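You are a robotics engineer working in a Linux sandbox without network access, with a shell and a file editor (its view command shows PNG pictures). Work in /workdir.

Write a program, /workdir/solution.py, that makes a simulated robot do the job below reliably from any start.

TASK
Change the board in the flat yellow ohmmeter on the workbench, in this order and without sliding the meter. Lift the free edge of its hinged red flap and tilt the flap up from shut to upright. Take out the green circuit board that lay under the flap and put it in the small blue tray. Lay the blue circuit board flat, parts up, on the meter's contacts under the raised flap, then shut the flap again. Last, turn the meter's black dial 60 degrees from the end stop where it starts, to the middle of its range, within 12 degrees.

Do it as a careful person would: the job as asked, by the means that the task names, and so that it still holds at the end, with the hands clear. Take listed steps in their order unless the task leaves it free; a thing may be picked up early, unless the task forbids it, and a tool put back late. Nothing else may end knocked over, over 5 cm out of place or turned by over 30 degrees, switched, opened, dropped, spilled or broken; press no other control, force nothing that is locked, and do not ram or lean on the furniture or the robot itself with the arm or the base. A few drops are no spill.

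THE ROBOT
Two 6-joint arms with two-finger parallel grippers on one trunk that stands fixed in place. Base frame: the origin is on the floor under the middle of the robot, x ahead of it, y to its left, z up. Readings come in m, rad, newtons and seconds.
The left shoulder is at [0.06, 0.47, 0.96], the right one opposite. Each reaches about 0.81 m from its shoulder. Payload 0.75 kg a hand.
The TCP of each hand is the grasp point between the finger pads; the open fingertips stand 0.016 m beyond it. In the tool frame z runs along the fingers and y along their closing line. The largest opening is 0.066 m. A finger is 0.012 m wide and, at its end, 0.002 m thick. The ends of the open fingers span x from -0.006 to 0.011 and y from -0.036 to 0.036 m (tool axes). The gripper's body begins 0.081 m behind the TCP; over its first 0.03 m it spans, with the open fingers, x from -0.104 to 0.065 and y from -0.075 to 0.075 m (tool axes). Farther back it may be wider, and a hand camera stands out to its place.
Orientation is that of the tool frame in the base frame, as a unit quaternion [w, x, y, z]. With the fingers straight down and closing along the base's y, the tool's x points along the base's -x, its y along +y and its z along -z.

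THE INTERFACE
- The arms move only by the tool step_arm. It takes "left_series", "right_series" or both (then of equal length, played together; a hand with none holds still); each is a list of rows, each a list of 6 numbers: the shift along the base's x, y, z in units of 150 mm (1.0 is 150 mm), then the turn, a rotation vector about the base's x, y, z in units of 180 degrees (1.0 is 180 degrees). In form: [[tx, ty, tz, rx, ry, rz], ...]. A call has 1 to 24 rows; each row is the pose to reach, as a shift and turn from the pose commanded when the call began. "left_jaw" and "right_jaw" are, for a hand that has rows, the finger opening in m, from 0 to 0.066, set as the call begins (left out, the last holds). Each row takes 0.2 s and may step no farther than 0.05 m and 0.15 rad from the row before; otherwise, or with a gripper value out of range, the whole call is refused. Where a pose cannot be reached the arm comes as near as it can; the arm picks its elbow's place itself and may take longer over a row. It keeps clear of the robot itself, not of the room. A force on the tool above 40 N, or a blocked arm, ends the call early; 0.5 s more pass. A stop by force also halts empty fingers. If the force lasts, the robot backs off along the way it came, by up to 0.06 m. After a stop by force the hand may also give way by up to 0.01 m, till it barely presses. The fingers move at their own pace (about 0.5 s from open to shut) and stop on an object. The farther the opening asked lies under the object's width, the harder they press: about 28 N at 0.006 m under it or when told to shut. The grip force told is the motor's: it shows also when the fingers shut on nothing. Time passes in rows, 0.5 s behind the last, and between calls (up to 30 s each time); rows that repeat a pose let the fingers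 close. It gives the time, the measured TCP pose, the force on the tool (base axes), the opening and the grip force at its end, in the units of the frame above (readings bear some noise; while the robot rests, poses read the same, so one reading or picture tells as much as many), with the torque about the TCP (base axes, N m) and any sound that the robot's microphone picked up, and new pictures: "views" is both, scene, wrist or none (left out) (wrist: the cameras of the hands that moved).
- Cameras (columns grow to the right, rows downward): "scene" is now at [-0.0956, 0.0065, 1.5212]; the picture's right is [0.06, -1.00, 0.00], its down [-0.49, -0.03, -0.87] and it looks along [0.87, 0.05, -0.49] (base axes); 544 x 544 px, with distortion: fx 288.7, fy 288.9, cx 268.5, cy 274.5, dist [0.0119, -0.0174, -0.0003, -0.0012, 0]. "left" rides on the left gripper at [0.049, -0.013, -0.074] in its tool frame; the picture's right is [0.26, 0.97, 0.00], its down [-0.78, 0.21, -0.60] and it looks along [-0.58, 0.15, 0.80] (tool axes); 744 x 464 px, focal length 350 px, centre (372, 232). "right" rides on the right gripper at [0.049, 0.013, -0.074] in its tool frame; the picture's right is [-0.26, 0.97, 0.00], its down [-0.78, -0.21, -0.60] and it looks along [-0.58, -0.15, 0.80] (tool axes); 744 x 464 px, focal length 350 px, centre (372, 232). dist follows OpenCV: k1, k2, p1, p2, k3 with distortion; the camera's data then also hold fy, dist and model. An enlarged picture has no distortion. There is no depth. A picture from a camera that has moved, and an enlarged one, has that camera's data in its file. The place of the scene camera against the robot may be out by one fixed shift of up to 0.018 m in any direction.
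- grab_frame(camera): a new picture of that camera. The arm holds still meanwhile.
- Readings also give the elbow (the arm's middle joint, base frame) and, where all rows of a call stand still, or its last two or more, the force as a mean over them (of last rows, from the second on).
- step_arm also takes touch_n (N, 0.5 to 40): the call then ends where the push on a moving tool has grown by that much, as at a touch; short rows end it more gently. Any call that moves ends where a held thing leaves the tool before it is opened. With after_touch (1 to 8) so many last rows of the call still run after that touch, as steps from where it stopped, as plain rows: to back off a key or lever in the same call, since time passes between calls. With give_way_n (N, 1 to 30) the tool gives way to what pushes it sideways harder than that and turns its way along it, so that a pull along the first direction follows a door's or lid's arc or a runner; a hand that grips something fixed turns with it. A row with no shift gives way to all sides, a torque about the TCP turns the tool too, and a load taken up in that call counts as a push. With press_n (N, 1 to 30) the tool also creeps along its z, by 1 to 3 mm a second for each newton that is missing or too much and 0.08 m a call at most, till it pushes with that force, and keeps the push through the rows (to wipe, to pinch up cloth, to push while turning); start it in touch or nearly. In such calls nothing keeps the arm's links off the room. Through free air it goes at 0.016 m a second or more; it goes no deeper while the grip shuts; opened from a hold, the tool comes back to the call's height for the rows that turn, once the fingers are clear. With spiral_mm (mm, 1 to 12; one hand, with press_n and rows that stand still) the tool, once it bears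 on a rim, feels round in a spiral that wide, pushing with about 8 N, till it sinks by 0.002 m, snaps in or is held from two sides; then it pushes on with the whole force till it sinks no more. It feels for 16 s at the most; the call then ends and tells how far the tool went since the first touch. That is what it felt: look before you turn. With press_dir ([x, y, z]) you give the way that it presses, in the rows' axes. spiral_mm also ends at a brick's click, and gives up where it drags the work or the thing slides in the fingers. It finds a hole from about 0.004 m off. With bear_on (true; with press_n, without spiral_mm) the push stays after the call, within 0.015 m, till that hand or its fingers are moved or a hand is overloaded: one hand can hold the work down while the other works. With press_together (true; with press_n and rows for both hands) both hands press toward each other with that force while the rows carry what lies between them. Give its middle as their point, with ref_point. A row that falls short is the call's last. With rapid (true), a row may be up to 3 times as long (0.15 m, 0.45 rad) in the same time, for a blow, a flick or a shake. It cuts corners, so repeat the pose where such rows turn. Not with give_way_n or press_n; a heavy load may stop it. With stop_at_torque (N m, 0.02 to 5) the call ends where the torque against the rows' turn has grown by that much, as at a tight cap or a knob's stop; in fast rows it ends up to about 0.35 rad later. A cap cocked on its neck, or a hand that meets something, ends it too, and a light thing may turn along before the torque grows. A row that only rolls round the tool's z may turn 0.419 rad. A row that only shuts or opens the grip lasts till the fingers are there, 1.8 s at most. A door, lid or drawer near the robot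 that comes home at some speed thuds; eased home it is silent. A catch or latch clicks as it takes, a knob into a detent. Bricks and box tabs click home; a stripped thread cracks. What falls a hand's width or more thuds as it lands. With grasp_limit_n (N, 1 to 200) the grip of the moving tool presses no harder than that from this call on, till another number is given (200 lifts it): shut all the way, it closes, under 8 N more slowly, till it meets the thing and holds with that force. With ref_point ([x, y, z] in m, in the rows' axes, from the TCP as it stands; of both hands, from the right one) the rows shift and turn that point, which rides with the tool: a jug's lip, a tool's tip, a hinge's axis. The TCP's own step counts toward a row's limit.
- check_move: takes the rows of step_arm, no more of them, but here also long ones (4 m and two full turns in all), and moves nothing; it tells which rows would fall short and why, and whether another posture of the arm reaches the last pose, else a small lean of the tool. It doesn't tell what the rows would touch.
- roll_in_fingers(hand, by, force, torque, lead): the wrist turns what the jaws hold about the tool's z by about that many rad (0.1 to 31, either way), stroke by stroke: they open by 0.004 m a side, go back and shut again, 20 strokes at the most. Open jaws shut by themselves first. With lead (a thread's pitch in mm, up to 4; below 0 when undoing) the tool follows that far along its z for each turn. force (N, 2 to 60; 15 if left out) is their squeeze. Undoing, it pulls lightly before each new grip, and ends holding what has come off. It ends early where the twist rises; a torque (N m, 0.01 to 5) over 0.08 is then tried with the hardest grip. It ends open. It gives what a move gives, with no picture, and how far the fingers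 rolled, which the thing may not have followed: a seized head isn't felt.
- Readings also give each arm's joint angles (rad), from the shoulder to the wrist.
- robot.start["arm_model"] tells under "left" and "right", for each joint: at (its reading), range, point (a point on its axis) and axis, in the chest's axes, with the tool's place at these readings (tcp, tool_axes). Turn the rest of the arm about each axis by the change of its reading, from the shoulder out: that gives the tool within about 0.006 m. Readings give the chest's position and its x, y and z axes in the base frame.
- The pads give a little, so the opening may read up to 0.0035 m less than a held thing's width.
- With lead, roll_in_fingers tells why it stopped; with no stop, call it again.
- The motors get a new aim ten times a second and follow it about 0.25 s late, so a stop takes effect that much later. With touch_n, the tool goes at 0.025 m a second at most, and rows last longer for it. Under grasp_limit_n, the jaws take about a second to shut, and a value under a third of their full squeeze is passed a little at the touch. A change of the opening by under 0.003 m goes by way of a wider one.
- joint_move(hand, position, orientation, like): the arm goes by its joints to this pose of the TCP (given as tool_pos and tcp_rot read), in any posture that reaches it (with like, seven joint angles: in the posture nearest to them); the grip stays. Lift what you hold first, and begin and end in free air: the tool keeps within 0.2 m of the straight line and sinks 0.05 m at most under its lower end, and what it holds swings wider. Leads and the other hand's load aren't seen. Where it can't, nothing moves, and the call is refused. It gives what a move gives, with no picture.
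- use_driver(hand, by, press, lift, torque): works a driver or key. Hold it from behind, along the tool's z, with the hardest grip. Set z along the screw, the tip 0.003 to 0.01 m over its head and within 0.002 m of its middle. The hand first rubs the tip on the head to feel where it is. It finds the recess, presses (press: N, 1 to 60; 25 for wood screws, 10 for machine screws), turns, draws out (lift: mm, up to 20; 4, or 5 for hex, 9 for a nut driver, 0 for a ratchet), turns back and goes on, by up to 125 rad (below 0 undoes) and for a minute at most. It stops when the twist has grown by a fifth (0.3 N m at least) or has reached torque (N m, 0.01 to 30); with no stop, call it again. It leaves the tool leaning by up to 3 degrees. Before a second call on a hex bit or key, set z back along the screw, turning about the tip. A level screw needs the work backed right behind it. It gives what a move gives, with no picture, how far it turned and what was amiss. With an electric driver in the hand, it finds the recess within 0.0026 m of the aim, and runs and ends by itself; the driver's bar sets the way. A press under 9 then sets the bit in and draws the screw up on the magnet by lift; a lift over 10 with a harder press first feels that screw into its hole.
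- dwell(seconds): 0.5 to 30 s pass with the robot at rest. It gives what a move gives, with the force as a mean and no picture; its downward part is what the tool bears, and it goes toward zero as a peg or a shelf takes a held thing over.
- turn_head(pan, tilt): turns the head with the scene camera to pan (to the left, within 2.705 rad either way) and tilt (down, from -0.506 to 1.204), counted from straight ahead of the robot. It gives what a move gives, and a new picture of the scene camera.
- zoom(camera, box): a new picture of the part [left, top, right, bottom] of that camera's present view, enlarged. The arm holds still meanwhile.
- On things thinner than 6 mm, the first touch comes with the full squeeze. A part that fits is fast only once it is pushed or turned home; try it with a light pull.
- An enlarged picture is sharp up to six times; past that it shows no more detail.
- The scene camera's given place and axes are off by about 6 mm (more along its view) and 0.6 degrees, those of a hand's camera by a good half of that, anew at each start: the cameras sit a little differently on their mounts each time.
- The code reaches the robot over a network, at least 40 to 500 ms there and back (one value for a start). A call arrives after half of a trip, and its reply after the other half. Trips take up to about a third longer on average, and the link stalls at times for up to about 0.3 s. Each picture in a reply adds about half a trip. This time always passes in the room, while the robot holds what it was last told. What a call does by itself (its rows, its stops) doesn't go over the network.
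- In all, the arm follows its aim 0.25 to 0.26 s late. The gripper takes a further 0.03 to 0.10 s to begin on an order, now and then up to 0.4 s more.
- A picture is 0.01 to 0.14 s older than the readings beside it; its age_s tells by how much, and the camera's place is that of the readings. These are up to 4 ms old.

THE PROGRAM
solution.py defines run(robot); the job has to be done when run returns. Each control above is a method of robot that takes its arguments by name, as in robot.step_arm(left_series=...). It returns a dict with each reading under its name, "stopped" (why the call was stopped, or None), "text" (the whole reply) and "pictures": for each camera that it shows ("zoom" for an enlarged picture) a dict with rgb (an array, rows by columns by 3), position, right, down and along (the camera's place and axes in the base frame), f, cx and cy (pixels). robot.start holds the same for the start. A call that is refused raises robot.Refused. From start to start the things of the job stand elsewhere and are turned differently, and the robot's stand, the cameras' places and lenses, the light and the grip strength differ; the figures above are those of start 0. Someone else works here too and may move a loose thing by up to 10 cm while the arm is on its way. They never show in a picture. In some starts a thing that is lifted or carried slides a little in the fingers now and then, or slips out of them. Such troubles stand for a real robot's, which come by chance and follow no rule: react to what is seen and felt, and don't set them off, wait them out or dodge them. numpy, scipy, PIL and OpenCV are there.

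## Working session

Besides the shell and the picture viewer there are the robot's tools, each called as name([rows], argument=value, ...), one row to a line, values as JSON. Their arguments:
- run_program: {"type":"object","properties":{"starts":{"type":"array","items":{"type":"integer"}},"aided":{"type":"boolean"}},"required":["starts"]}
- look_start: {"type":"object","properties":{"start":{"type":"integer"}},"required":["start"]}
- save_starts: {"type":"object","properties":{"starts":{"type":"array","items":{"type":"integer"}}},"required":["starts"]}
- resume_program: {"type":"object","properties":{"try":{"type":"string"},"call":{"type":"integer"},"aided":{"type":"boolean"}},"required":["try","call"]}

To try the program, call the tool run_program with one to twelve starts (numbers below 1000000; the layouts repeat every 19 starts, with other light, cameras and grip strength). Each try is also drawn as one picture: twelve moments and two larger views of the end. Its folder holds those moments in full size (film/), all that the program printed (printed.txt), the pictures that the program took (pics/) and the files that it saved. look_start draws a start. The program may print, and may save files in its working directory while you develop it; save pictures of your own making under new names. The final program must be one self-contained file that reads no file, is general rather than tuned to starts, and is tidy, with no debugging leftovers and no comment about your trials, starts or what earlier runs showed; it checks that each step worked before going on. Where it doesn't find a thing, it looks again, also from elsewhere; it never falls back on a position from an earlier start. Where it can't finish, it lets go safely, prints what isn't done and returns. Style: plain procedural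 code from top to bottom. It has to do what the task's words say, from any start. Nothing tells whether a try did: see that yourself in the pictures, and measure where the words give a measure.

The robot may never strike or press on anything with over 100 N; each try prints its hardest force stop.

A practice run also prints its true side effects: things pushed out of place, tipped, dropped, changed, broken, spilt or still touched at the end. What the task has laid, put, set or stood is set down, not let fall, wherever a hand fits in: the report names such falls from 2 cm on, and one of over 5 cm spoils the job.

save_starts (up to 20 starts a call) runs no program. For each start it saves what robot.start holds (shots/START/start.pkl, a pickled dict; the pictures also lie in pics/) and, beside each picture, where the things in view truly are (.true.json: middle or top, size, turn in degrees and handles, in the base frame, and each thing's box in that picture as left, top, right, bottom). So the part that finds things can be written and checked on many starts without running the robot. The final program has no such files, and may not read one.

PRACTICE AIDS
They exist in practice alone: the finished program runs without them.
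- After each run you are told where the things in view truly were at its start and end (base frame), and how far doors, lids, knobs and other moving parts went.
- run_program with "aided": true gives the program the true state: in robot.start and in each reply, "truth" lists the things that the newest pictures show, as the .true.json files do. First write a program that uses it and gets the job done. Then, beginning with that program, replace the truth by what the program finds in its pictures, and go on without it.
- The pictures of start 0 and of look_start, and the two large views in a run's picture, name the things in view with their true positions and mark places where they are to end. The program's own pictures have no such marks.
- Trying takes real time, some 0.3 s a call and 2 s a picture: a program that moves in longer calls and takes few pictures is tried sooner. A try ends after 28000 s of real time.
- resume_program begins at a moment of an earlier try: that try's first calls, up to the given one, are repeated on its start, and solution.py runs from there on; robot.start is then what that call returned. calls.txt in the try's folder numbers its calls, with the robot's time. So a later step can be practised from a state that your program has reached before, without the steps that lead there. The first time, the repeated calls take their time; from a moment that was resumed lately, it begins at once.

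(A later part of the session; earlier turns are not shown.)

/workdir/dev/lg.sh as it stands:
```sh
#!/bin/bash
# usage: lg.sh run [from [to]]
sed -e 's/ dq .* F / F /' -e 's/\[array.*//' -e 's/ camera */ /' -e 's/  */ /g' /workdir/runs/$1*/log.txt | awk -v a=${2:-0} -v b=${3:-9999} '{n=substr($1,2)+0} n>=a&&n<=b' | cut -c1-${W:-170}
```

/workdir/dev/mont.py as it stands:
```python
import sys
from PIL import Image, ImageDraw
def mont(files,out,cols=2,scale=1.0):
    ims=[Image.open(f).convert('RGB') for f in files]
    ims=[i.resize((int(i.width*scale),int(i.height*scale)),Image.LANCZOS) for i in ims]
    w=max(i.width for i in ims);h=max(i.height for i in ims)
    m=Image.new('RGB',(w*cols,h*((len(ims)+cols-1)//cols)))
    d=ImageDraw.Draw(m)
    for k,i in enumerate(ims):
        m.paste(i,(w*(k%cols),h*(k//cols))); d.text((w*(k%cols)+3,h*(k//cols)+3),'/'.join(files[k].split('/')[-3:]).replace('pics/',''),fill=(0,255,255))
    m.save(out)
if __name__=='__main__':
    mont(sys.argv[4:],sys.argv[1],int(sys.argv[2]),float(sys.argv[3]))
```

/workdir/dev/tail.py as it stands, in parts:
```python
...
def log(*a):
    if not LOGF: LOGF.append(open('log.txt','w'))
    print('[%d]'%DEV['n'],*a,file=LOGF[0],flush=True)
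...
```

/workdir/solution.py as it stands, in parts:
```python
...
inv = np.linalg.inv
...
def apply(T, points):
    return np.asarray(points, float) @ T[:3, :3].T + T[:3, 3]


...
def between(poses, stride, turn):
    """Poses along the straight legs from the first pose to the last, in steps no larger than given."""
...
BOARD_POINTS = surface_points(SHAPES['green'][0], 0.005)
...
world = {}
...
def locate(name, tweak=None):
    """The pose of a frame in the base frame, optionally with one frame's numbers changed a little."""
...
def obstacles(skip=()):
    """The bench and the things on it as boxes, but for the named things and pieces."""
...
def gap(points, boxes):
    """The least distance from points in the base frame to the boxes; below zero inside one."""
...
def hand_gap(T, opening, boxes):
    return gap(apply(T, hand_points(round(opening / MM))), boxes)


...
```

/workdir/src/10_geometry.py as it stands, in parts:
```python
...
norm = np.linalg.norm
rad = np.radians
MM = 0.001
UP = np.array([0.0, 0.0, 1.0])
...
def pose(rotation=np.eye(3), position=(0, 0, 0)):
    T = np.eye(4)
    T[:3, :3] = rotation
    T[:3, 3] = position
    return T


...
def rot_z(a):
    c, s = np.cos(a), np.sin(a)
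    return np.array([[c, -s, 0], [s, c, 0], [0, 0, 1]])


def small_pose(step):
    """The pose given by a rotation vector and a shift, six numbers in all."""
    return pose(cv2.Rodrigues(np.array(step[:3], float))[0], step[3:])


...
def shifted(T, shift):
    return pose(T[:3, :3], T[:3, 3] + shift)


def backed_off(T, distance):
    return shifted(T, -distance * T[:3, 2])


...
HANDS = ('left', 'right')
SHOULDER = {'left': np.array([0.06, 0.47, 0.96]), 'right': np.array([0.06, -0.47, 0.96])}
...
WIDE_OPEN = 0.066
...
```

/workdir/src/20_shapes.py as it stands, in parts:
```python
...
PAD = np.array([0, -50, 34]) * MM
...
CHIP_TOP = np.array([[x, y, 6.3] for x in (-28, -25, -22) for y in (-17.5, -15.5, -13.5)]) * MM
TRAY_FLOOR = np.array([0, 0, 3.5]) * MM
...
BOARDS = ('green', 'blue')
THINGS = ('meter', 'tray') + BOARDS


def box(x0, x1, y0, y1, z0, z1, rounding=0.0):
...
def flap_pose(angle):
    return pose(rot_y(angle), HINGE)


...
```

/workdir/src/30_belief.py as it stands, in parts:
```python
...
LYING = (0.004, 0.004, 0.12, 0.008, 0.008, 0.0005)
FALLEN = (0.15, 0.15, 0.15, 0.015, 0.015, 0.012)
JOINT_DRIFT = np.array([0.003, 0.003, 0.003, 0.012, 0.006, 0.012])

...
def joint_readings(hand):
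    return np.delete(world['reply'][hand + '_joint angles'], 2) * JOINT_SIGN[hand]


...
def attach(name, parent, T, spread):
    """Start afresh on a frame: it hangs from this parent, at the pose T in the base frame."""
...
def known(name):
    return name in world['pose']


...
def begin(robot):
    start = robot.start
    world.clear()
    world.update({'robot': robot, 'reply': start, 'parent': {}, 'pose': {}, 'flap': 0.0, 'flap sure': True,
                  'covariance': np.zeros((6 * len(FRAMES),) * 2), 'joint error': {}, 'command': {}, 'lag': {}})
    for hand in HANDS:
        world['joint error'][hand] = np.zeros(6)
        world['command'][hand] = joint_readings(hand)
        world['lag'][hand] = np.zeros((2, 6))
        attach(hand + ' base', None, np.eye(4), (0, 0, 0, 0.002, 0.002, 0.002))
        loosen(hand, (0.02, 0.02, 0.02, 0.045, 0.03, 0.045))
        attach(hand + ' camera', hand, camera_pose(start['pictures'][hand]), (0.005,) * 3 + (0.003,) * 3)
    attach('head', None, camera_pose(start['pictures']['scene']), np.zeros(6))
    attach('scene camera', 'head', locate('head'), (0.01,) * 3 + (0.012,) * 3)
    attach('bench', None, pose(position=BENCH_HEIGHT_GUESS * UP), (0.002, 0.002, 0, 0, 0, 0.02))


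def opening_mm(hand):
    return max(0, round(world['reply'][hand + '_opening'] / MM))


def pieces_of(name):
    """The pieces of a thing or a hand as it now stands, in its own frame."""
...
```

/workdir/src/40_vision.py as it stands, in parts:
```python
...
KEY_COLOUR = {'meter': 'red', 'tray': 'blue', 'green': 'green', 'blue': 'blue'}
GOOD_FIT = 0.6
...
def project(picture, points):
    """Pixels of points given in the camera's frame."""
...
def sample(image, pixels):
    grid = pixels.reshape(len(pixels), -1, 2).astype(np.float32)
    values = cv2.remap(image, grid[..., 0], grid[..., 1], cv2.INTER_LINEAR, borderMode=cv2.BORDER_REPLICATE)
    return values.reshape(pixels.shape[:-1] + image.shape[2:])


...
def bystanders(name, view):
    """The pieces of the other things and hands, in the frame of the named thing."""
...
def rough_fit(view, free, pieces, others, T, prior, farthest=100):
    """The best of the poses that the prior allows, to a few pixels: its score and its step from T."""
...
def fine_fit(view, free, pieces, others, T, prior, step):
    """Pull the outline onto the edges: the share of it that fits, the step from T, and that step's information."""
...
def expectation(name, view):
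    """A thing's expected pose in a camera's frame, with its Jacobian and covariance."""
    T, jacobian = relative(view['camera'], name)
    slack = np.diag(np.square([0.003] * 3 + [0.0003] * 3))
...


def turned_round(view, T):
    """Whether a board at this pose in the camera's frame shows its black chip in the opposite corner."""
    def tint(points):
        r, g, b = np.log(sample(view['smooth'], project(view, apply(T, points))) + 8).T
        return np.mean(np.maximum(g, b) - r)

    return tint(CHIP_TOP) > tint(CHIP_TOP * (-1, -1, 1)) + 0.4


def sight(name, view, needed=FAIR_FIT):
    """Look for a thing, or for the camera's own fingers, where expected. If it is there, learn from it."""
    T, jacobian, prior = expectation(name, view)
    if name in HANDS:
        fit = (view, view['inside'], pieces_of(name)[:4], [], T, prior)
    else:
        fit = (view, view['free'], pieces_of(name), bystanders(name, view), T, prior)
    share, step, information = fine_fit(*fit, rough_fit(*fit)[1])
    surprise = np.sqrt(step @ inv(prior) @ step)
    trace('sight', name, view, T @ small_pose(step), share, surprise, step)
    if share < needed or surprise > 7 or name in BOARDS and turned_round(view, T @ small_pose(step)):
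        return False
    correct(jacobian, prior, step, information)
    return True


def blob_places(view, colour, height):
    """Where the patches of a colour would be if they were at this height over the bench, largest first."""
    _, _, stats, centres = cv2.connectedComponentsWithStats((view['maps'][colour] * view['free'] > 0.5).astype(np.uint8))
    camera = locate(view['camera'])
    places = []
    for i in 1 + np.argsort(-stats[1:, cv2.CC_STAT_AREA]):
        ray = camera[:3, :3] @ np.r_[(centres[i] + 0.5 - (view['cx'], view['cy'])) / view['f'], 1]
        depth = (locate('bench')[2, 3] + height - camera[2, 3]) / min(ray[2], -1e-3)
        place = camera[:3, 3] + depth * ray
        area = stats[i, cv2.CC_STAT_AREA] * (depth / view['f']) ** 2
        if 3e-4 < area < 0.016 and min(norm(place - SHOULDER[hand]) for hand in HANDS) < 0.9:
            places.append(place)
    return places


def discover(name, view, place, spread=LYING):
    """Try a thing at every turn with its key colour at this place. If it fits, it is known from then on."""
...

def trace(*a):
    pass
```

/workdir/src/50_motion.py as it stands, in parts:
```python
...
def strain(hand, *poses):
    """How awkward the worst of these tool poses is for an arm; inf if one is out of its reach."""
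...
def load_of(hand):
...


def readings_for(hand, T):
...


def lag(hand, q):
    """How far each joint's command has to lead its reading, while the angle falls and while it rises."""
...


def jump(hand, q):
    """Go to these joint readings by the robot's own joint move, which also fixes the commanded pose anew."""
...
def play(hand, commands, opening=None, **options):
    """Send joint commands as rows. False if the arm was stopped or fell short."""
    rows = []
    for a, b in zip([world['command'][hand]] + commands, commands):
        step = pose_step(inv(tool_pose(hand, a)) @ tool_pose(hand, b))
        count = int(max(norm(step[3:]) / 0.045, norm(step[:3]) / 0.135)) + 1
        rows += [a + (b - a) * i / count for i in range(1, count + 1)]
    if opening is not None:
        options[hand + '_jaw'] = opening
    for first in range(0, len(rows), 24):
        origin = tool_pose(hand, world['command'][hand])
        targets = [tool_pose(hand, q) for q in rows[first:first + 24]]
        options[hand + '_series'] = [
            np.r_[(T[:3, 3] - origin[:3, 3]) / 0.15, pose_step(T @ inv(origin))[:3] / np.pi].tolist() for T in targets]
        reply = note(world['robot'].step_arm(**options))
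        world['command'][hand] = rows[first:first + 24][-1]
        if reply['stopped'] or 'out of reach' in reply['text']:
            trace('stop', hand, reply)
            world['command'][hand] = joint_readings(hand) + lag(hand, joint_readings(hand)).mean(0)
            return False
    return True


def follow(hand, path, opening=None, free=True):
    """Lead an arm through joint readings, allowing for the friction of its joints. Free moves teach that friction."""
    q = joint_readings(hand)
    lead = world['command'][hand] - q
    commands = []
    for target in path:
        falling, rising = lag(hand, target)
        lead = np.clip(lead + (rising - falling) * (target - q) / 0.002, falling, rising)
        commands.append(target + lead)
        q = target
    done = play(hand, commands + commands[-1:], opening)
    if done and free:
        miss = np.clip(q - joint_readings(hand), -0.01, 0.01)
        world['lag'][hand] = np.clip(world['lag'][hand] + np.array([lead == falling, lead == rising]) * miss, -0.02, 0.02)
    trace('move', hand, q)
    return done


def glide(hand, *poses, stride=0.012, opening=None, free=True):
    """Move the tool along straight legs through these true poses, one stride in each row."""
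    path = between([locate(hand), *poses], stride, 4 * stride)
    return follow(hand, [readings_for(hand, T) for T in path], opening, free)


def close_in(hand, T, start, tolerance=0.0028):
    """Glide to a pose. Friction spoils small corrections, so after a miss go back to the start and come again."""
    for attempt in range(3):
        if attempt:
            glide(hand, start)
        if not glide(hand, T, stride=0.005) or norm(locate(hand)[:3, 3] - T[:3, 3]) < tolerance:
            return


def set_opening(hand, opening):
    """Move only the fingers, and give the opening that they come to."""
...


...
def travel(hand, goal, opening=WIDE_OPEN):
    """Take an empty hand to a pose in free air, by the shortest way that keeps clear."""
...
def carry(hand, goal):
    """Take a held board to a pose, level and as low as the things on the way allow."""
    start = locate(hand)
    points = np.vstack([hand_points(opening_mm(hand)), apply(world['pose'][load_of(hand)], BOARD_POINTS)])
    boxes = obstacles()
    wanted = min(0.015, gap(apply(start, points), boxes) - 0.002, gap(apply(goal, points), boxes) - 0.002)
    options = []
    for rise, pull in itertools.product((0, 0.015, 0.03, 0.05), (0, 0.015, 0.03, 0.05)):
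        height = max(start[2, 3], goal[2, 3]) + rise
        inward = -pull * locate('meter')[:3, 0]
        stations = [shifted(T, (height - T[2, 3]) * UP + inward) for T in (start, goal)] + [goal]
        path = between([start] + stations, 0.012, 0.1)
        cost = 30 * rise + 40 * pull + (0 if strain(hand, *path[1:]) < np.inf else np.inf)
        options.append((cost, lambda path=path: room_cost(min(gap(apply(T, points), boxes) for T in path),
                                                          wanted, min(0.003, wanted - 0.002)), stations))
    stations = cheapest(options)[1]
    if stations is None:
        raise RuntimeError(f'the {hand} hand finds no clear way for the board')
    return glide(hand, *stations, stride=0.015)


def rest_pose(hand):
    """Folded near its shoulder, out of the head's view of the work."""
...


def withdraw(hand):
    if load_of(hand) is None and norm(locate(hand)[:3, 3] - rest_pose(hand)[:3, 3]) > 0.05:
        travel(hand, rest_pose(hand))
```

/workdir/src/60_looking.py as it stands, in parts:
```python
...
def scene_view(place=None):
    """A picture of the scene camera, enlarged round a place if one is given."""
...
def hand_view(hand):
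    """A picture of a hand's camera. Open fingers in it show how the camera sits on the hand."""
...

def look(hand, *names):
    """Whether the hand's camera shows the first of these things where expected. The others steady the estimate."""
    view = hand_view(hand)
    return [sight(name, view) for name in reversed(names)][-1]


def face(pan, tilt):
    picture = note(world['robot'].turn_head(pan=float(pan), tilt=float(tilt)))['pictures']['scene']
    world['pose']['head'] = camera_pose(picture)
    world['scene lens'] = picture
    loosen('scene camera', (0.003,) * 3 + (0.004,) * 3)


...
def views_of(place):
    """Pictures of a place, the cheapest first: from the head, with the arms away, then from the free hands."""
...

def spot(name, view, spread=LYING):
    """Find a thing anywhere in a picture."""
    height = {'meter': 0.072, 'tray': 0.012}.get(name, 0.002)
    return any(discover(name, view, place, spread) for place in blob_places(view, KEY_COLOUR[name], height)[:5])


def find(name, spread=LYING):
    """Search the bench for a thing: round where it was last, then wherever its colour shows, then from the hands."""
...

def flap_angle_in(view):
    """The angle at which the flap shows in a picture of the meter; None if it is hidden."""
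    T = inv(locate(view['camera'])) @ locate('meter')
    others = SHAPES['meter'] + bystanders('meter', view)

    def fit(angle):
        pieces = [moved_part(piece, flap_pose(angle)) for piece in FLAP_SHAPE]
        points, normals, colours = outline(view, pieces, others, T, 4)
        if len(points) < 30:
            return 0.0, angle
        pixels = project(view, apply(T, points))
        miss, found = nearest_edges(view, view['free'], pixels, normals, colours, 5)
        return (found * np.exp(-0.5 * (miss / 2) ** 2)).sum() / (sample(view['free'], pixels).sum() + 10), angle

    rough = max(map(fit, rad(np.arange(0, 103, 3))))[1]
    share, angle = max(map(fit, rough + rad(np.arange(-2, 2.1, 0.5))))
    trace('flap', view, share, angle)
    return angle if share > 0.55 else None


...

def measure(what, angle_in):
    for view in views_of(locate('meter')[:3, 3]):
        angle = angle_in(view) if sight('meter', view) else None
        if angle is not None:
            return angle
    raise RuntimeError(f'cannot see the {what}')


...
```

```bash
cd /workdir && dev/lg.sh 010; cd runs/010_start0; ls o*.jpg | tr '\n' ' '
```

```text
[72] sight blue scene share 0.89 surprise 0.5 [ 1.6 -2.1 0.7 0. 0. -0.2]
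[72] sight blue scene share 0.74 surprise 0.3 [-1.1 1.5 -0.2 -0.1 -0. -0.1]
[72] {'meter': ('bench', [608.1, -29.2, 796.4], 0, 0.1), 'tray': ('bench', [659.2, 148.2, 796.1], 14, 0.5), 'green': ('tray', [658.9, 137.0, 799.9], -73, 0.5), 'blue': ('
[72] state blue bench
[73] move left at [ 283.3 492.8 1118.9] miss [-0.3 0. 2.4] F [9.8, -0.8, 6.4] open 0.0662
[74] move right at [ 689.4 -244.3 857.3] miss [ 1.1 -2.1 2.8] F [-21.0, -5.5, 1.9] open 0.0662
[75] sight right right share 0.84 surprise 0.3 [-0. -0. -0.8 -0. -0. 0. ]
[75] sight meter right share 0.36 surprise 1.0 [ 2.2 -1.8 -0.3 0.8 1.3 1.9]
[75] sight blue right share 0.83 surprise 2.9 [-14.2 -4.3 2.9 1.2 1.7 0.1]
[76] move right at [ 706.2 -228.4 826.6] miss [-1.3 -0.7 -2.3] F [-23.3, -7.0, 3.5] open 0.0219
[77] sight blue right share 0.71 surprise 1.7 [-7.9 2. -1.3 -1. -0.6 -0.4]
[78] move right at [ 715.8 -221.2 818.4] miss [0.8 0.4 0.1] F [-26.6, -8.1, 2.8] open 0.0219
[80] move right at [ 717.5 -220.2 834.1] miss [1.4 0.8 3.5] F [-0.5, -1.2, -8.7] open 0.0066
[80] state blue right
[81] sight meter right share 0.00 surprise 0.0 [0. 0. 0. 0. 0. 0.]
[81] sight blue right share 0.69 surprise 0.2 [-4.9 1.6 -4.5 0.1 -0.3 0.2]
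[82] move right at [ 616.1 -101.7 869.2] miss [-2.4 2.8 -4. ] F [-19.4, -17.0, 0.9] open 0.0067
[83] sight meter right share 0.69 surprise 0.9 [ 3.3 8.6 2.4 -2.7 0.7 -0.4]
[83] sight blue right share 0.18 surprise 1.4 [-20. 10.4 -15.4 0.9 1.8 0.1]
[83] sight blue right share 0.37 surprise 1.4 [ 40.3 26.7 -105.3 -7.3 1.5 3.4]
[84] move right at [ 618.2 -108.8 857.8] miss [-0.2 -4.3 -2.6] F [1.9, 2.5, 4.7] open 0.0063
[85] sight meter right share 0.62 surprise 1.7 [ 4.6 -3.4 -5.8 -0. 0.1 -0.1]
[85] sight blue right share 0.37 surprise 2.7 [-332.7 133.4 -331.7 -5. -0.2 -4.3]
[85] sight blue right share 0.35 surprise 2.0 [-337.3 81.2 -324.9 -5.7 -2. -4.5]
[86] move right at [ 620.3 -106.2 854. ] miss [ 1.9 -1.8 0.7] F [-6.7, -7.2, 5.4] open 0.0063
[88] move right at [ 587.6 -101.4 895.7] miss [1. 0.5 6. ] F [18.7, 17.2, -4.1] open 0.0225
[89] sight meter right share 0.56 surprise 0.9 [-0.7 2.8 -4.7 0.1 -0.1 0. ]
[89] sight blue right share 0.80 surprise 5.1 [ -0.6 -3.1 -308.7 -1.2 9.4 -0.9]
[89] state blue meter
[90] move right at [ 597. -120.5 894.2] miss [ 0.6 -1.2 -1.1] F [19.9, 14.7, -3.2] open 0.0662
[91] sight right right share 0.84 surprise 0.2 [-0.1 -0.2 -0.6 -0. -0. 0. ]
[91] sight meter right share 0.84 surprise 0.9 [ 0.5 -6.5 -0.6 1.7 -0.6 0.4]
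[91] sight blue right share 0.70 surprise 0.7 [-2.2 -0.9 -1.9 -0.3 0.1 -0. ]
[92] move right at [ 613.8 -110. 865.3] miss [ 0.5 0.4 -0.8] F [-17.4, -11.1, 1.5] open 0.0218
[93] sight blue right share 0.70 surprise 1.4 [-4. 4.9 -2.8 -0.1 0.5 -0.4]
[94] move right at [ 619. -107.2 852. ] miss [-1.7 -0.5 -1.2] F [-18.4, -10.8, 3.3] open 0.0218
[96] move right at [ 621.8 -104.4 867.5] miss [1.5 1.3 2. ] F [0.7, 1.9, -8.5] open 0.0065
[96] state blue right
[97] sight meter right share 0.72 surprise 1.5 [-0.2 -4.8 3.7 -0.1 -0.7 -0.5]
[97] sight blue right share 0.69 surprise 1.2 [ 9.1 2.8 -1.9 -1.4 -0.3 2.1]
[98] move right at [ 619.8 -106.8 869.9] miss [ 0. -0.4 -2.2] F [-18.8, -9.8, 0.8] open 0.0065
[99] sight meter right share 0.75 surprise 0.9 [ 2.5 -3. 1.5 -0.1 0.6 1.2]
[99] sight blue right share 0.61 surprise 0.3 [ 2.6 2.7 -6.7 -0.2 0.2 -0.1]
[100] move right at [ 619.6 -108.3 854.1] miss [-0.2 -1.8 -5. ] F [2.2, 2.8, 5.1] open 0.0065
[101] sight meter right share 0.70 surprise 1.2 [-1.1 -2.5 0.5 -0.2 -0.2 -0.6]
[101] sight blue right share 0.62 surprise 1.0 [ 17.8 -3.2 -41.4 -0.6 -0.7 -0.2]
[102] move right at [ 621.1 -107.4 852.6] miss [-0.8 -0.8 0.6] F [-21.6, -11.6, 1.6] open 0.0065
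[104] move right at [ 606.6 -127.3 898.9] miss [2. 0.3 4.5] F [21.2, 12.4, -2.4] open 0.0215
[105] sight meter right share 0.82 surprise 0.3 [-0.2 1. -0.1 -0.3 0.1 -0.1]
[105] sight blue right share 0.79 surprise 1.4 [-7.6 -7. 21.1 1.7 -1.1 -0.5]
[105] state blue meter
[105] {'meter': ('bench', [608.3, -29.5, 798.4], 0, 0.2), 'tray': ('bench', [659.3, 148.0, 798.0], 14, 0.5), 'green': ('tray', [659.0, 136.8, 801.8], -73, 0.6), 'blue': (
[105] SNAP blue
[107] move right at [ 642.9 -145.4 958.6] miss [ 0.7 -0.3 -0.7] F [-20.4, -5.8, 2.5] open 0.0658
[108] sight right right share 0.93 surprise 0.1 [ 0. 0. -0.2 0. 0. -0. ]
[108] sight meter right share 0.85 surprise 0.4 [ 1. -4. 0.2 1.2 -0. 0.6]
[109] move right at [ 647.2 -128.4 951.2] miss [-1.3 -1.1 -1.3] F [-19.6, -6.8, 2.5] open 0.0397
[110] sight meter right share 0.82 surprise 0.5 [ 1.2 2.3 -0.9 -0.2 0.1 0.1]
[111] move right at [ 653.2 -115.5 945.6] miss [-0.1 -1.4 -1.8] F [-19.9, -7.6, 3.5] open 0.0397
[112] move right at [662. -90.8 939.8] miss [0.6 1.2 0.9] F [-22.1, -8.9, 1.5] open 0.0397
[114] move right at [585.8 -89.9 866.7] miss [-0.1 2. 3.5] F [-11.6, -5.0, 5.8] open 0.0237
[115] move right at [584.8 -92.6 867.3] miss [-0.7 -0.6 -3. ] F [9.7, 5.0, -8.4] open 0.0278
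[116] move right at [ 566.5 -145.3 891.5] miss [ 0.3 -0.2 0.7] F [15.4, 6.7, -9.3] open 0.0278
[117] sight meter scene share 0.89 surprise 0.6 [-0.8 0.8 -0.3 0.2 0.1 -0.1]
[117] flap share 0.86 angle 0.5
[117] {'meter': ('bench', [608.4, -29.6, 798.3], 0, 0.1), 'tray': ('bench', [659.4, 148.0, 797.9], 14, 0.5), 'green': ('tray', [659.0, 136.7, 801.7], -73, 0.6), 'blue': (
[117] SNAP shut
[118] sight meter scene share 0.93 surprise 0.7 [-1. 0.5 -0.7 0.2 0.1 -0.1]
[118] dial max 212 med 66 conc 1.00 angle 59.4
[119] move right at [ 279.7 -512.2 1117.6] miss [-0.5 2.1 1. ] F [8.8, -0.9, 7.2] open 0.0659
[120] move left at [549.9 20.7 887.8] miss [ 1. -1.1 -1.3] F [-14.2, 18.1, 2.2] open 0.0662
[121] sight left left share 0.58 surprise 0.5 [ 0.7 0.6 0.7 -0.1 0. 0.2]
[121] sight meter left share 0.74 surprise 0.9 [ 5.1 5.7 -11.5 -3.6 -0.9 -1.9]
[122] move left at [568.1 16. 869.7] miss [-1.7 -2.1 1.1] F [-17.9, 18.8, 2.5] open 0.0439
[123] sight meter left share 0.81 surprise 1.1 [-0.7 -2.1 0.4 0.3 -0.6 0.9]
[124] move left at [583. 16.3 851.7] miss [-0.9 0.7 -2.6] F [-19.8, 22.3, 1.9] open 0.0439
[125] move left at [570.8 16.3 864.1] miss [ 0.9 -1.6 -4.3] F [21.0, -24.4, -4.7] open 0.0439
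[126] move left at [583.4 15.6 853.3] miss [-0.4 0.1 -1. ] F [-20.6, 21.9, 1.5] open 0.0439
[128] move left at [584.9 17.7 854.7] miss [-0.6 0.2 0.4] F [-25.7, 14.9, 2.0] open 0.0269
[130] move left at [571.8 51.3 891. ] miss [-1.8 0.3 -0.3] F [23.3, -14.3, -3.4] open 0.0437
[131] sight meter scene share 0.92 surprise 1.4 [-2. -0.1 2.3 -0.1 0.3 -0.2]
[131] dial max 218 med 66 conc 1.00 angle 1.9
[131] {'meter': ('bench', [608.5, -29.7, 798.8], 0, 0.2), 'tray': ('bench', [659.7, 147.8, 798.5], 14, 0.6), 'green': ('tray', [659.4, 136.6, 802.3], -73, 0.6), 'blue': (
[131] SNAP dial
[132] move left at [ 281.7 493.9 1118.5] miss [-1.9 1.1 1.9] F [9.3, 2.3, 6.5] open 0.0661
o072_blue.jpg o075_blue.jpg o075_meter.jpg o077_blue.jpg o081_blue.jpg o081_meter.jpg o083_blue.jpg o083_meter.jpg o085_blue.jpg o085_meter.jpg o089_blue.jpg o089_meter.jpg o091_blue.jpg o091_meter.jpg o093_blue.jpg o097_blue.jpg o097_meter.jpg o099_blue.jpg o099_meter.jpg o101_blue.jpg o101_meter.jpg o105_blue.jpg o105_meter.jpg o108_meter.jpg o110_meter.jpg o117_meter.jpg o118_meter.jpg o121_meter.jpg o123_meter.jpg o131_meter.jpg 
```

```bash
cd /workdir/runs/010_start0 && python3 ../../dev/mont.py /tmp/a.png 2 0.9 o077_blue.jpg o081_blue.jpg o083_meter.jpg o085_meter.jpg o089_blue.jpg o099_blue.jpg; python3 - <<'E'
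import pickle,numpy as np
s,L=pickle.load(open('calls.pkl','rb'))
np.set_printoptions(precision=1,suppress=True,linewidth=170)
k,a,o=L[10]; print(np.array(a['right_series'])*[150,150,150,180,180,180]); print(o['text'][:900])
E
```

```text
[[  -9.8   -0.3    6.8   -0.2    0.5    0.3]
 [ -18.    -0.5   15.6   -0.2    0.5    0.3]
 [ -26.1   -0.7   24.4   -0.2    0.5    0.3]
 [ -34.2   -0.9   33.1   -0.1    0.6    0.3]
 [ -41.7    7.9   32.9    0.1    0.4   -3. ]
 [ -49.3   16.9   32.8    0.5    0.3   -6.3]
 [ -56.9   26.    32.8    0.8    0.2   -9.7]
 [ -64.4   35.    32.9    1.2    0.1  -13. ]
 [ -71.8   43.9   33.1    1.6    0.   -16.4]
 [ -79.5   52.7   33.2    1.9   -0.   -19.8]
 [ -86.9   61.6   33.5    2.3   -0.1  -23.1]
 [ -93.5   71.2    6.6    1.1    1.2  -26.5]
 [-101.    80.1    7.     1.4    1.   -29.9]
 [-108.5   89.1    7.4    1.7    0.8  -33.3]
 [-116.1   98.     7.8    2.     0.7  -36.7]
 [-123.7  106.9    8.2    2.3    0.5  -40. ]
 [-131.3  115.7    8.5    2.6    0.4  -43.4]
 [-116.7  115.5    8.2    2.5    0.5  -43.5]
 [-101.9  115.2    8.3    2.5    0.5  -43.6]
 [-101.9  115.2    8.3    2.5    0.5  -43.6]]
clock: 182.2
left_tool_pos: [0.2837, 0.4853, 1.1225]
left_tcp_rot: [0.104, -0.079, 0.991, -0.02]
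left_contact_force: [3.3, -0.3, 0.9]
left_moment: [-0.02, -0.12, -0.01]
left_opening: 0.0662
left_grasp_force: 0.0
left_joint angles: [-0.108, -0.557, 0.0, 1.887, 0.045, 1.606, 0.058]
left_elbow: [-0.0491, 0.4574, 1.2481]
right_tool_pos: [0.6161, -0.1046, 0.8758]
right_tcp_rot: [0.364, 0.011, 0.931, -0.032]
right_contact_force: [-19.4, -17.0, 0.9]
right_moment: [0.14, -0.19, 0.24]
right_opening: 0.0067
right_grasp_force: 27.6
right_joint angles: [0.733, 0.922, 0.0, 0.89, -0.696, 0.904, 1.079]
right_elbow: [0.2654, -0.287, 1.0948]
right joints allow a turn about the tool's z of: [1.92, -4.014]
chest position: [0.0, 0.0001, 0.96]
chest axes: [[1.0, 0.0, 0.0], [0.0, 1.0, 0.0], [0.0, 0.0, 1.0]]
head pan, tilt: [-0.049, 0.778]
```

View /tmp/a.png

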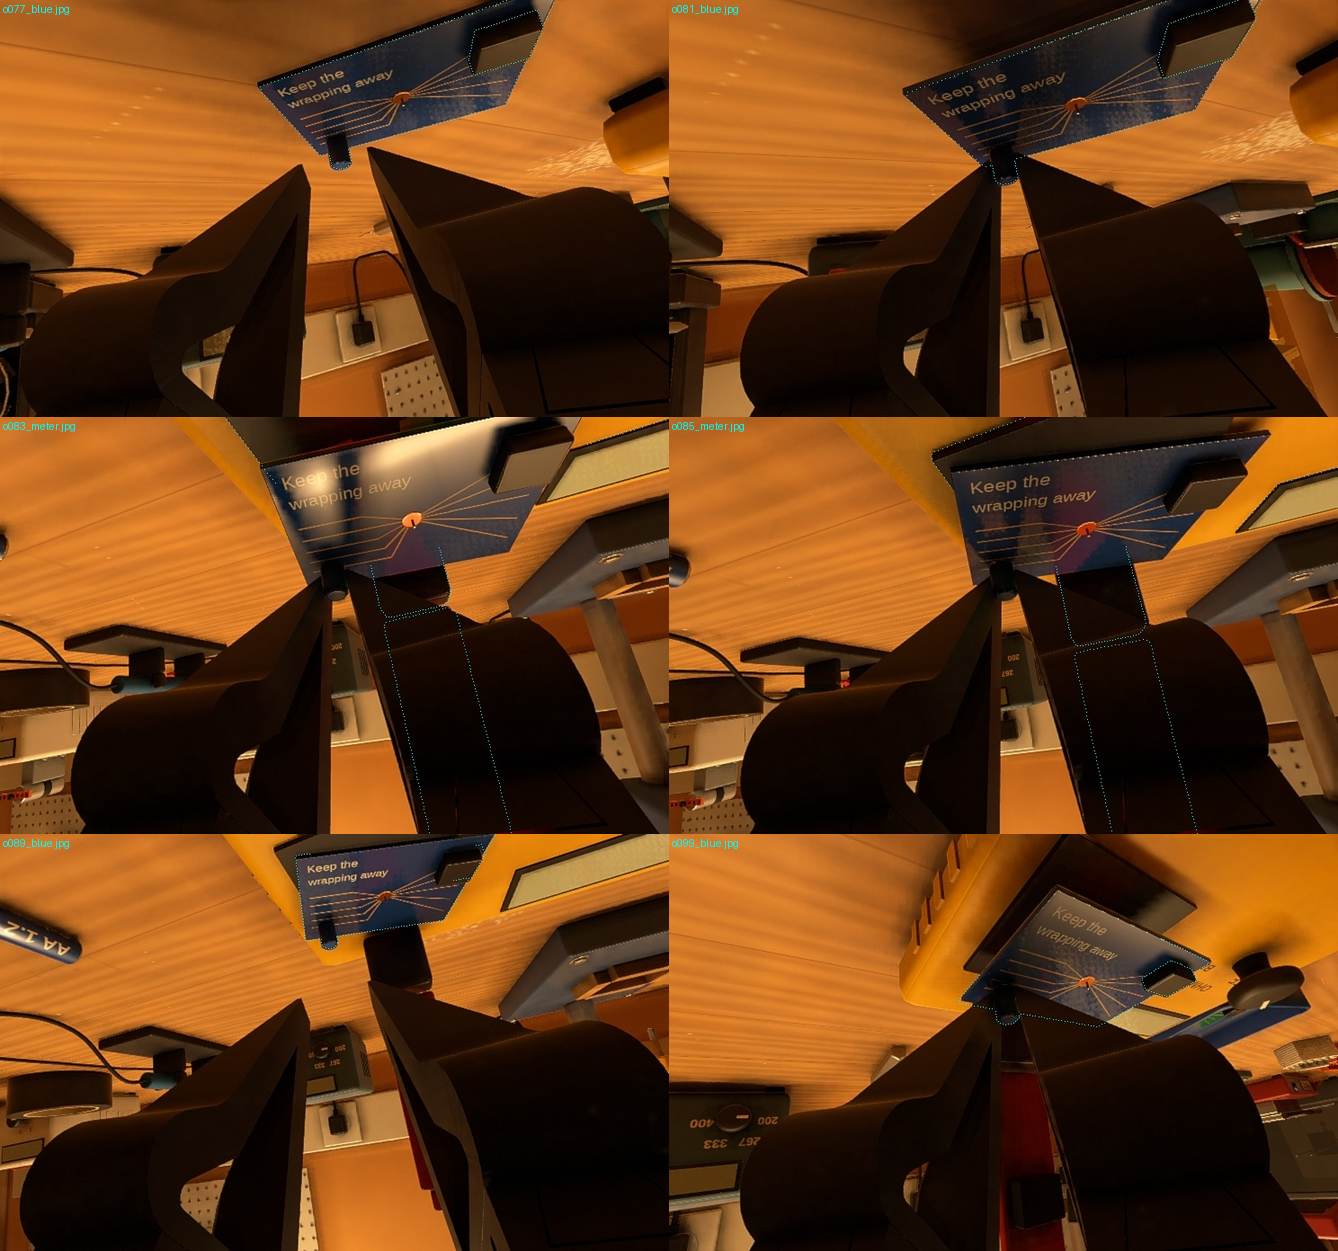

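```bash
cd /workdir && cat > dev/replay.py <<'E'
"""Replays a recorded try offline: the same program, fed the recorded replies."""
import sys,pickle,glob,os
def load(run,src=None):
    d=glob.glob('/workdir/runs/%s*'%run)[0]; g={'__name__':'x'}
    exec(compile(open(src or d+'/solution.py').read(),'solution.py','exec'),g)
    start,L=pickle.load(open(d+'/calls.pkl','rb'))
    class Done(BaseException): pass
    class R:
        Refused=type('Refused',(Exception,),{})
        def __init__(s,stop): s.start=start; s.i=0; s.stop=stop
        def __getattr__(s,k):
            def f(**a):
                if s.i>=len(L) or g['DEV']['n']>=s.stop: raise Done()
                kk,aa,o=L[s.i]; s.i+=1; assert kk==k,(s.i,kk,k); return o
            return f
    def go(stop):
        os.makedirs('/tmp/rp',exist_ok=True); os.chdir('/tmp/rp')
        try: g['body'](g['Rec'](R(stop)))
        except Done: pass
        os.chdir('/workdir')
    return g,go,L
E
cat > /tmp/t.py <<'E'
import sys; sys.path.insert(0,'dev'); from replay import *
g,go,L=load('010'); og=g['glide']; P=[]
def gl(hand,*poses,**k): P.append((g['locate'](hand),poses,k)); return og(hand,*poses,**k)
g['glide']=gl; go(81); globals().update({k:v for k,v in g.items() if k not in('go','load','L')})
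s,poses,k=P[-1]; M=inv(locate('meter'))
for T in between([s,*poses],0.015,0.06):
    B=T@world['pose']['blue']; pts=apply(B,BOARD_POINTS)
    print((M@B)[:3,3]*1000,[round(1000*gap(pts,[b])) for b in obstacles(skip=('tray','green'))[:4]],round(1000*hand_gap(T,0.007,obstacles())))
E
python3 /tmp/t.py
```

```text
[  77.1 -179.8   25.7] [25, 42, 71, 75] 29
[  69.6 -179.8   35.2] [35, 42, 66, 74] 38
[  62.1 -179.8   44.8] [44, 44, 64, 74] 48
[  54.6 -179.8   54.4] [54, 48, 63, 74] 58
[  47.7 -169.4   54.3] [54, 38, 53, 63] 58
[  40.8 -159.1   54.3] [54, 30, 42, 53] 58
[  34.1 -148.9   54.3] [54, 24, 33, 43] 58
[  27.4 -138.7   54.2] [54, 22, 26, 33] 58
[  20.8 -128.6   54.2] [54, 22, 21, 25] 52
[  14.2 -118.5   54.2] [54, 22, 20, 21] 44
[   7.7 -108.5   54.1] [54, 22, 20, 20] 38
[  1.3 -98.5  54.1] [54, 22, 20, 21] 32
[ -5.  -88.6  54.1] [54, 22, 20, 24] 28
[-11.3 -78.9  54.1] [54, 22, 20, 27] 26
[-17.6 -69.1  54. ] [54, 22, 20, 32] 25
[-23.8 -59.5  54. ] [54, 22, 20, 38] 24
[-30.  -49.9  54. ] [54, 22, 20, 44] 24
[-15.  -49.9  54. ] [54, 22, 20, 29] 24
[  0.  -49.9  54. ] [54, 22, 20, 14] 18
```

```bash
cd /workdir && python3 - <<'E'
# ---------------- vision
p='src/40_vision.py'; s=open(p).read()
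a=s.index("def turned_round("); b=s.index("def sight(")
s=s[:a]+'''def chip_contrast(view, T):
    """How much less coloured a board is where its black chip should be than in the opposite corner."""
    def tint(points):
        r, g, b = np.log(sample(view['smooth'], project(view, apply(T, points))) + 8).T
        return np.mean(np.maximum(g, b) - r)

    return tint(CHIP_TOP * (-1, -1, 1)) - tint(CHIP_TOP)


'''+s[b:]
s=s.replace("name in BOARDS and turned_round(view, T @ small_pose(step)):","name in BOARDS and chip_contrast(view, T @ small_pose(step)) < -0.4:")
a=s.index("def blob_places("); b=s.index("def trace(")
s=s[:a]+'''def discover(name, view, parent, guesses, spread, needed=GOOD_FIT):
    """Try a thing at each of these poses. If it fits near one, it is known to be there from then on."""
    remembered = dict(world['parent']), dict(world['pose']), world['covariance'].copy()
    tries = []
    for guess in guesses:
        attach(name, parent, guess, spread)
        T, _, prior = expectation(name, view)
        fit = (view, view['free'], pieces_of(name), bystanders(name, view), T, prior)
        tries.append((*rough_fit(*fit, 6 + 0.012 * view['f'] / T[2, 3]), guess, fit))
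    tries.sort(key=lambda entry: -entry[0])
    fits = [(*fine_fit(*fit, step)[:2], guess) for _, step, guess, fit in tries[:4 + len(tries) // 20]]
    share, step, guess = max(fits, key=lambda entry: entry[0])
    if name in BOARDS and parent == 'bench':
        contrast = chip_contrast(view, inv(locate(view['camera'])) @ guess @ small_pose(step))
        guess = guess @ pose(rot_z(step[2] + np.pi * (contrast < 0)), (step[3], step[4], 0))
        share *= abs(contrast) > 0.2
    attach(name, parent, guess, spread)
    if share >= needed and sight(name, view, needed):
        return True
    world['parent'], world['pose'], world['covariance'] = remembered
    return False


def support_level(place):
    """How high over the bench a board would lie at this place."""
    for name, half, level in (('meter', (0.07, 0.095), PAD[2] - 0.001), ('tray', (0.05, 0.045), TRAY_FLOOR[2])):
        if known(name) and (np.abs(apply(inv(locate(name)), place)[:2]) < half).all():
            return level
    return 0.0


def key_point(name):
    """The middle of the patch of colour by which a thing is told, in its own frame."""
    if name == 'meter':
        return apply(flap_pose(world['flap']), (-0.053, 0, 0.002))
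    return (0.012 if name == 'tray' else 0.002) * UP


def blob_places(name, view, rise=0.0):
    """Where a thing's key point would be for each patch of its colour, the largest patch first."""
    mask = view['maps'][KEY_COLOUR[name]] * view['free'] > 0.5
    _, _, stats, centres = cv2.connectedComponentsWithStats(mask.astype(np.uint8))
    camera = locate(view['camera'])
    places = []
    for i in 1 + np.argsort(-stats[1:, cv2.CC_STAT_AREA]):
        ray = camera[:3, :3] @ np.r_[(centres[i] + 0.5 - (view['cx'], view['cy'])) / view['f'], 1]
        height = locate('bench')[2, 3] + key_point(name)[2] + rise - camera[2, 3]
        for level in (PAD[2] - 0.001, TRAY_FLOOR[2], 0.0) if name in BOARDS else (0.0,):
            depth = (height + level) / min(ray[2], -1e-3)
            place = camera[:3, 3] + depth * ray
            if support_level(place) == level:
                break
        area = stats[i, cv2.CC_STAT_AREA] * (depth / view['f']) ** 2
        if 3e-4 < area < 0.016 and min(norm(place - SHOULDER[hand]) for hand in HANDS) < 0.9:
            places.append(place)
    return places


def spot(name, view, thorough=False):
    """Find a thing anywhere in a picture; if thorough, also a board that leans or a thing that is partly hidden."""
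    leaning = thorough and name in BOARDS
    variants = [np.eye(4)]
    if leaning:
        variants += [small_pose(np.r_[rad(lean) * axis, 0, 0, 0]) for axis in np.eye(3)[:2] for lean in (-40, -20, 20, 40)]
    elif thorough:
        variants = [pose(position=(x, y, 0)) for x in (-0.02, 0, 0.02) for y in (-0.02, 0, 0.02)]
    for place in blob_places(name, view, 0.012 * leaning)[:3 if thorough else 5]:
        guesses = [pose(rot_z(yaw), place - rot_z(yaw) @ key_point(name)) @ variant
                   for yaw in rad(np.arange(0, 180 if name == 'tray' else 360, 20)) for variant in variants]
        raised = name in BOARDS and support_level(place) > 0
        if discover(name, view, 'bench', guesses, LEANING if leaning else PROPPED if raised else LYING):
            return True
    return False


'''+s[b:]
open(p,'w').write(s)

p='src/30_belief.py'; s=open(p).read()
s=s.replace("FALLEN = (0.15, 0.15, 0.15, 0.015, 0.015, 0.012)\n","PROPPED = (0.03, 0.03, 0.12, 0.008, 0.008, 0.0015)\nLEANING = (0.15, 0.15, 0.15, 0.012, 0.012, 0.008)\n")
s=s.replace("'command': {}, 'lag': {}})","'command': {}, 'lag': {},\n                  'level': {}})")
open(p,'w').write(s)

# ---------------- looking
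p='src/60_looking.py'; s=open(p).read()
a=s.index("def look("); b=s.index("def face(")
s=s[:a]+'''def look(hand, name):
    """Whether a thing shows where expected, to the hand's camera or else to the head's."""
    view = hand_view(hand)
    if name != 'meter':
        sight('meter', view)
    return sight(name, view) or sight(name, scene_view(locate(name)[:3, 3]))


'''+s[b:]
a=s.index("def spot("); b=s.index("def flap_angle_in(")
s=s[:a]+'''def find(name):
    """Search the bench for a thing: round where it was last, then wherever its colour shows, then from the hands."""
    places = [locate(name)[:3, 3]] if known(name) else []
    if places and spot(name, scene_view(places[0])):
        return
    for hand in HANDS:
        withdraw(hand)
    middle = locate('meter')[:3, 3] if known('meter') else apply(locate('head'), [0, 0, 0.9])
    blobs = sorted(blob_places(name, scene_view()), key=lambda place: norm(place - middle))
    views = []
    for place in places + blobs[:6]:
        views.append(scene_view(place))
        if spot(name, views[-1]):
            return
    if any(spot(name, view, thorough=True) for view in views[:2]):
        return
    places += [middle + side * locate('meter' if known('meter') else None)[:3, 1] for side in (0.2, -0.2, 0)]
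    for place in places:
        for view in itertools.islice(views_of(place), 1, 4):
            if spot(name, view) or spot(name, view, thorough=True):
                return
    raise RuntimeError(f'the {NOUN[name]} cannot be found')


'''+s[b:]
s=s.replace('''def measure(what, angle_in):
    for view in views_of(locate('meter')[:3, 3]):
        angle = angle_in(view) if sight('meter', view) else None
        if angle is not None:
            return angle
    raise RuntimeError(f'cannot see the {what}')
''','''def measure(what, angle_in):
    for view in views_of(locate('meter')[:3, 3]):
        angle = angle_in(view) if sight('meter', view) or spot('meter', view) else None
        if angle is not None:
            return angle
    raise RuntimeError(f'the {what} cannot be seen')
''')
open(p,'w').write(s)
p='src/20_shapes.py'; s=open(p).read()
s=s.replace("THINGS = ('meter', 'tray') + BOARDS\n","THINGS = ('meter', 'tray') + BOARDS\nNOUN = {'meter': 'meter', 'tray': 'tray', 'green': 'green board', 'blue': 'blue board'}\n")
open(p,'w').write(s)

# ---------------- motion
p='src/50_motion.py'; s=open(p).read()
s=s.replace('''    """Send joint commands as rows. False if the arm was stopped or fell short."""''','''    """Send joint commands as rows. Raises InterruptedError if the arm is stopped or falls short."""''')
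s=s.replace('''            world['command'][hand] = joint_readings(hand) + lag(hand, joint_readings(hand)).mean(0)
            return False
    return True
''','''            jump(hand, joint_readings(hand))
            raise InterruptedError(hand)
''')
s=s.replace('''    done = play(hand, commands + commands[-1:], opening)
    if done and free:''','''    play(hand, commands + commands[-1:], opening)
    if free:''')
s=s.replace('''    trace('move', hand, q)
    return done
''','''    trace('move', hand, q)
''')
s=s.replace("    return follow(hand, [readings_for(hand, T) for T in path], opening, free)","    follow(hand, [readings_for(hand, T) for T in path], opening, free)")
s=s.replace('''        if not glide(hand, T, stride=0.005) or norm(locate(hand)[:3, 3] - T[:3, 3]) < tolerance:
''','''        glide(hand, T, stride=0.005)
        if norm(locate(hand)[:3, 3] - T[:3, 3]) < tolerance:
''')
s=s.replace("    return glide(hand, *stations, stride=0.015)","    glide(hand, *stations, stride=0.015)")
a=s.index("def withdraw(")
s=s[:a]+'''def withdraw(hand):
    """Get a hand out of the way: to its rest or, with a board in it, some way up over the bench."""
    T = locate(hand)
    if load_of(hand) is not None:
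        rise = locate('bench')[2, 3] + 0.13 - T[2, 3]
        if rise > 0.02 and strain(hand, shifted(T, rise * UP)) < np.inf:
            glide(hand, shifted(T, rise * UP))
    elif norm(T[:3, 3] - rest_pose(hand)[:3, 3]) > 0.05:
        travel(hand, rest_pose(hand))


def get_clear(hand):
    """After a stop: lift a held board a little, or let go and draw the fingers back."""
    if load_of(hand) is not None and opening_mm(hand) >= 3:
        goal = shifted(locate(hand), 0.01 * UP)
    else:
        if load_of(hand) is not None:
            attach(load_of(hand), 'bench', locate(load_of(hand)), LEANING)
            world['lost'] = True
        set_opening(hand, min(WIDE_OPEN, opening_mm(hand) * MM + 0.012))
        goal = backed_off(locate(hand), 0.04)
    glide(hand, goal, stride=0.008)


def attempt(action, *arguments):
    """Do an action. If an arm is stopped in it, get that arm clear; the caller then sees how things stand."""
    for _ in range(3):
        try:
            return action(*arguments)
        except InterruptedError as stop:
            action, arguments = get_clear, stop.args
    raise RuntimeError(f'the {arguments[0]} arm is stuck')


'''
open(p,'w').write(s)
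E
sed -n '/^def holds/,$p' src/80_boards.py
```

```text
def holds(hand, name):
    """Whether the board is still between the fingers. Its pose there is measured anew."""
    if world['reply'][hand + '_opening'] < 0.003:
        return False
    loosen(name, IN_HAND)
    view = hand_view(hand)
    sight('meter', view)
    if not sight(name, view):
        loosen(name, 4 * np.array(IN_HAND))
        sight(name, view)
    return world['reply'][hand + '_opening'] >= 0.003


def grip_of(name):
    return inv(world['pose'][name])


def pick(name, hand, grip):
    withdraw(other_hand(hand))
    travel(hand, backed_off(locate(name) @ grip, 0.05))
    if not look(hand, name, 'meter'):
        return False
    glide(hand, backed_off(locate(name) @ grip, 0.015), opening=loose_opening(grip))
    if look(hand, name):
        close_in(hand, locate(name) @ grip, backed_off(locate(name) @ grip, 0.015))
        if 0.003 < set_opening(hand, 0) < 0.012:
            attach(name, hand, locate(name), IN_HAND)
            glide(hand, shifted(locate(hand), 0.012 * UP), stride=0.004)
            return True
        set_opening(hand, loose_opening(grip))
    glide(hand, backed_off(locate(hand), 0.05))
    return False


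def hand_over(name, giver, board, taken):
    taker = other_hand(giver)
    if not carry(giver, board @ grip_of(name)) or not holds(giver, name):
        return
    travel(taker, backed_off(locate(name) @ taken, 0.06))
    if not look(taker, name, 'meter'):
        return
    glide(taker, backed_off(locate(name) @ taken, 0.025), stride=0.008)
    look(taker, name, 'meter')
    close_in(taker, locate(name) @ taken, backed_off(locate(name) @ taken, 0.025))
    if not 0.044 < set_opening(taker, 0) < 0.054:
        set_opening(taker, WIDE_OPEN)
        glide(taker, backed_off(locate(taker), 0.06))
        return
    attach(name, taker, locate(name), IN_HAND)
    set_opening(giver, 0.022)
    glide(giver, backed_off(locate(giver), 0.03), stride=0.008)
    glide(giver, backed_off(locate(giver), 0.05), opening=WIDE_OPEN)


def lay(name, hand, board, support):
    """Set the held board down at this pose on its support, let go and back away."""
    local = inv(locate(support)) @ board
    floor = (TRAY_FLOOR if support == 'tray' else PAD)[2]
    hover = 0.042 - local[2, 3] if support == 'tray' else 0.02

    def target(height):
        return shifted(locate(support) @ local @ grip_of(name), height * UP)

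    if not carry(hand, target(hover)) or not holds(hand, name):
        return
    if support == 'tray':
        views = [scene_view(locate('tray')[:3, 3]), hand_view(hand)]
        if not any([sight('tray', view) for view in views]):
            trace('state', 'tray not seen')
    if not glide(hand, target(hover - 0.005), target(0.007), stride=0.005) or not holds(hand, name):
        return
    glide(hand, target(0), stride=0.003, free=False)
    set_opening(hand, loose_opening(grip_of(name)))
    attach(name, support, shifted(locate(support) @ local, (floor - local[2, 3]) * UP), LAID)
    glide(hand, backed_off(locate(hand), 0.05), stride=0.008)
    look(hand, name, support)


def in_place(name):
    board = inv(locate(GOAL[name])) @ locate(name)
    if name == 'green':
        corners = np.abs(apply(board, SHAPES[name][0]['points']))
        return (corners < (0.055, 0.05, 0.012)).all()
    return (np.abs(board[:3, 3] - PAD) < (0.004, 0.004, 0.003)).all() and abs(board[0, 0]) < 0.12 and board[2, 2] > 0.997


def move_board(name):
    for _ in range(12):
        hand = world['parent'][name]
        trace('state', name, hand)
        if hand not in HANDS:
            if in_place(name):
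                return
            plan = plan_route(name, locate(name))[1]
            if plan is None:
                raise RuntimeError(f'the {name} board is out of reach')
            if not pick(name, *plan):
                find(name, FALLEN)
        elif not holds(hand, name):
            attach(name, 'bench', locate(name), FALLEN)
            glide(hand, backed_off(locate(hand), 0.05))
            find(name, FALLEN)
        elif (board := plan_laying(name, hand, grip_of(name), resting_places(name))[1]) is not None:
            lay(name, hand, board, GOAL[name])
        elif (meeting := plan_meeting(name, hand, grip_of(name), edge_grips(name, other_hand(hand)))[1]) is not None:
            hand_over(name, hand, *meeting)
        elif (board := plan_laying(name, hand, grip_of(name), parking_places(name))[1]) is not None:
            lay(name, hand, board, 'meter')
        else:
            raise RuntimeError(f'the {name} board has no way on')
    raise RuntimeError(f'the {name} board does not get into place')
```

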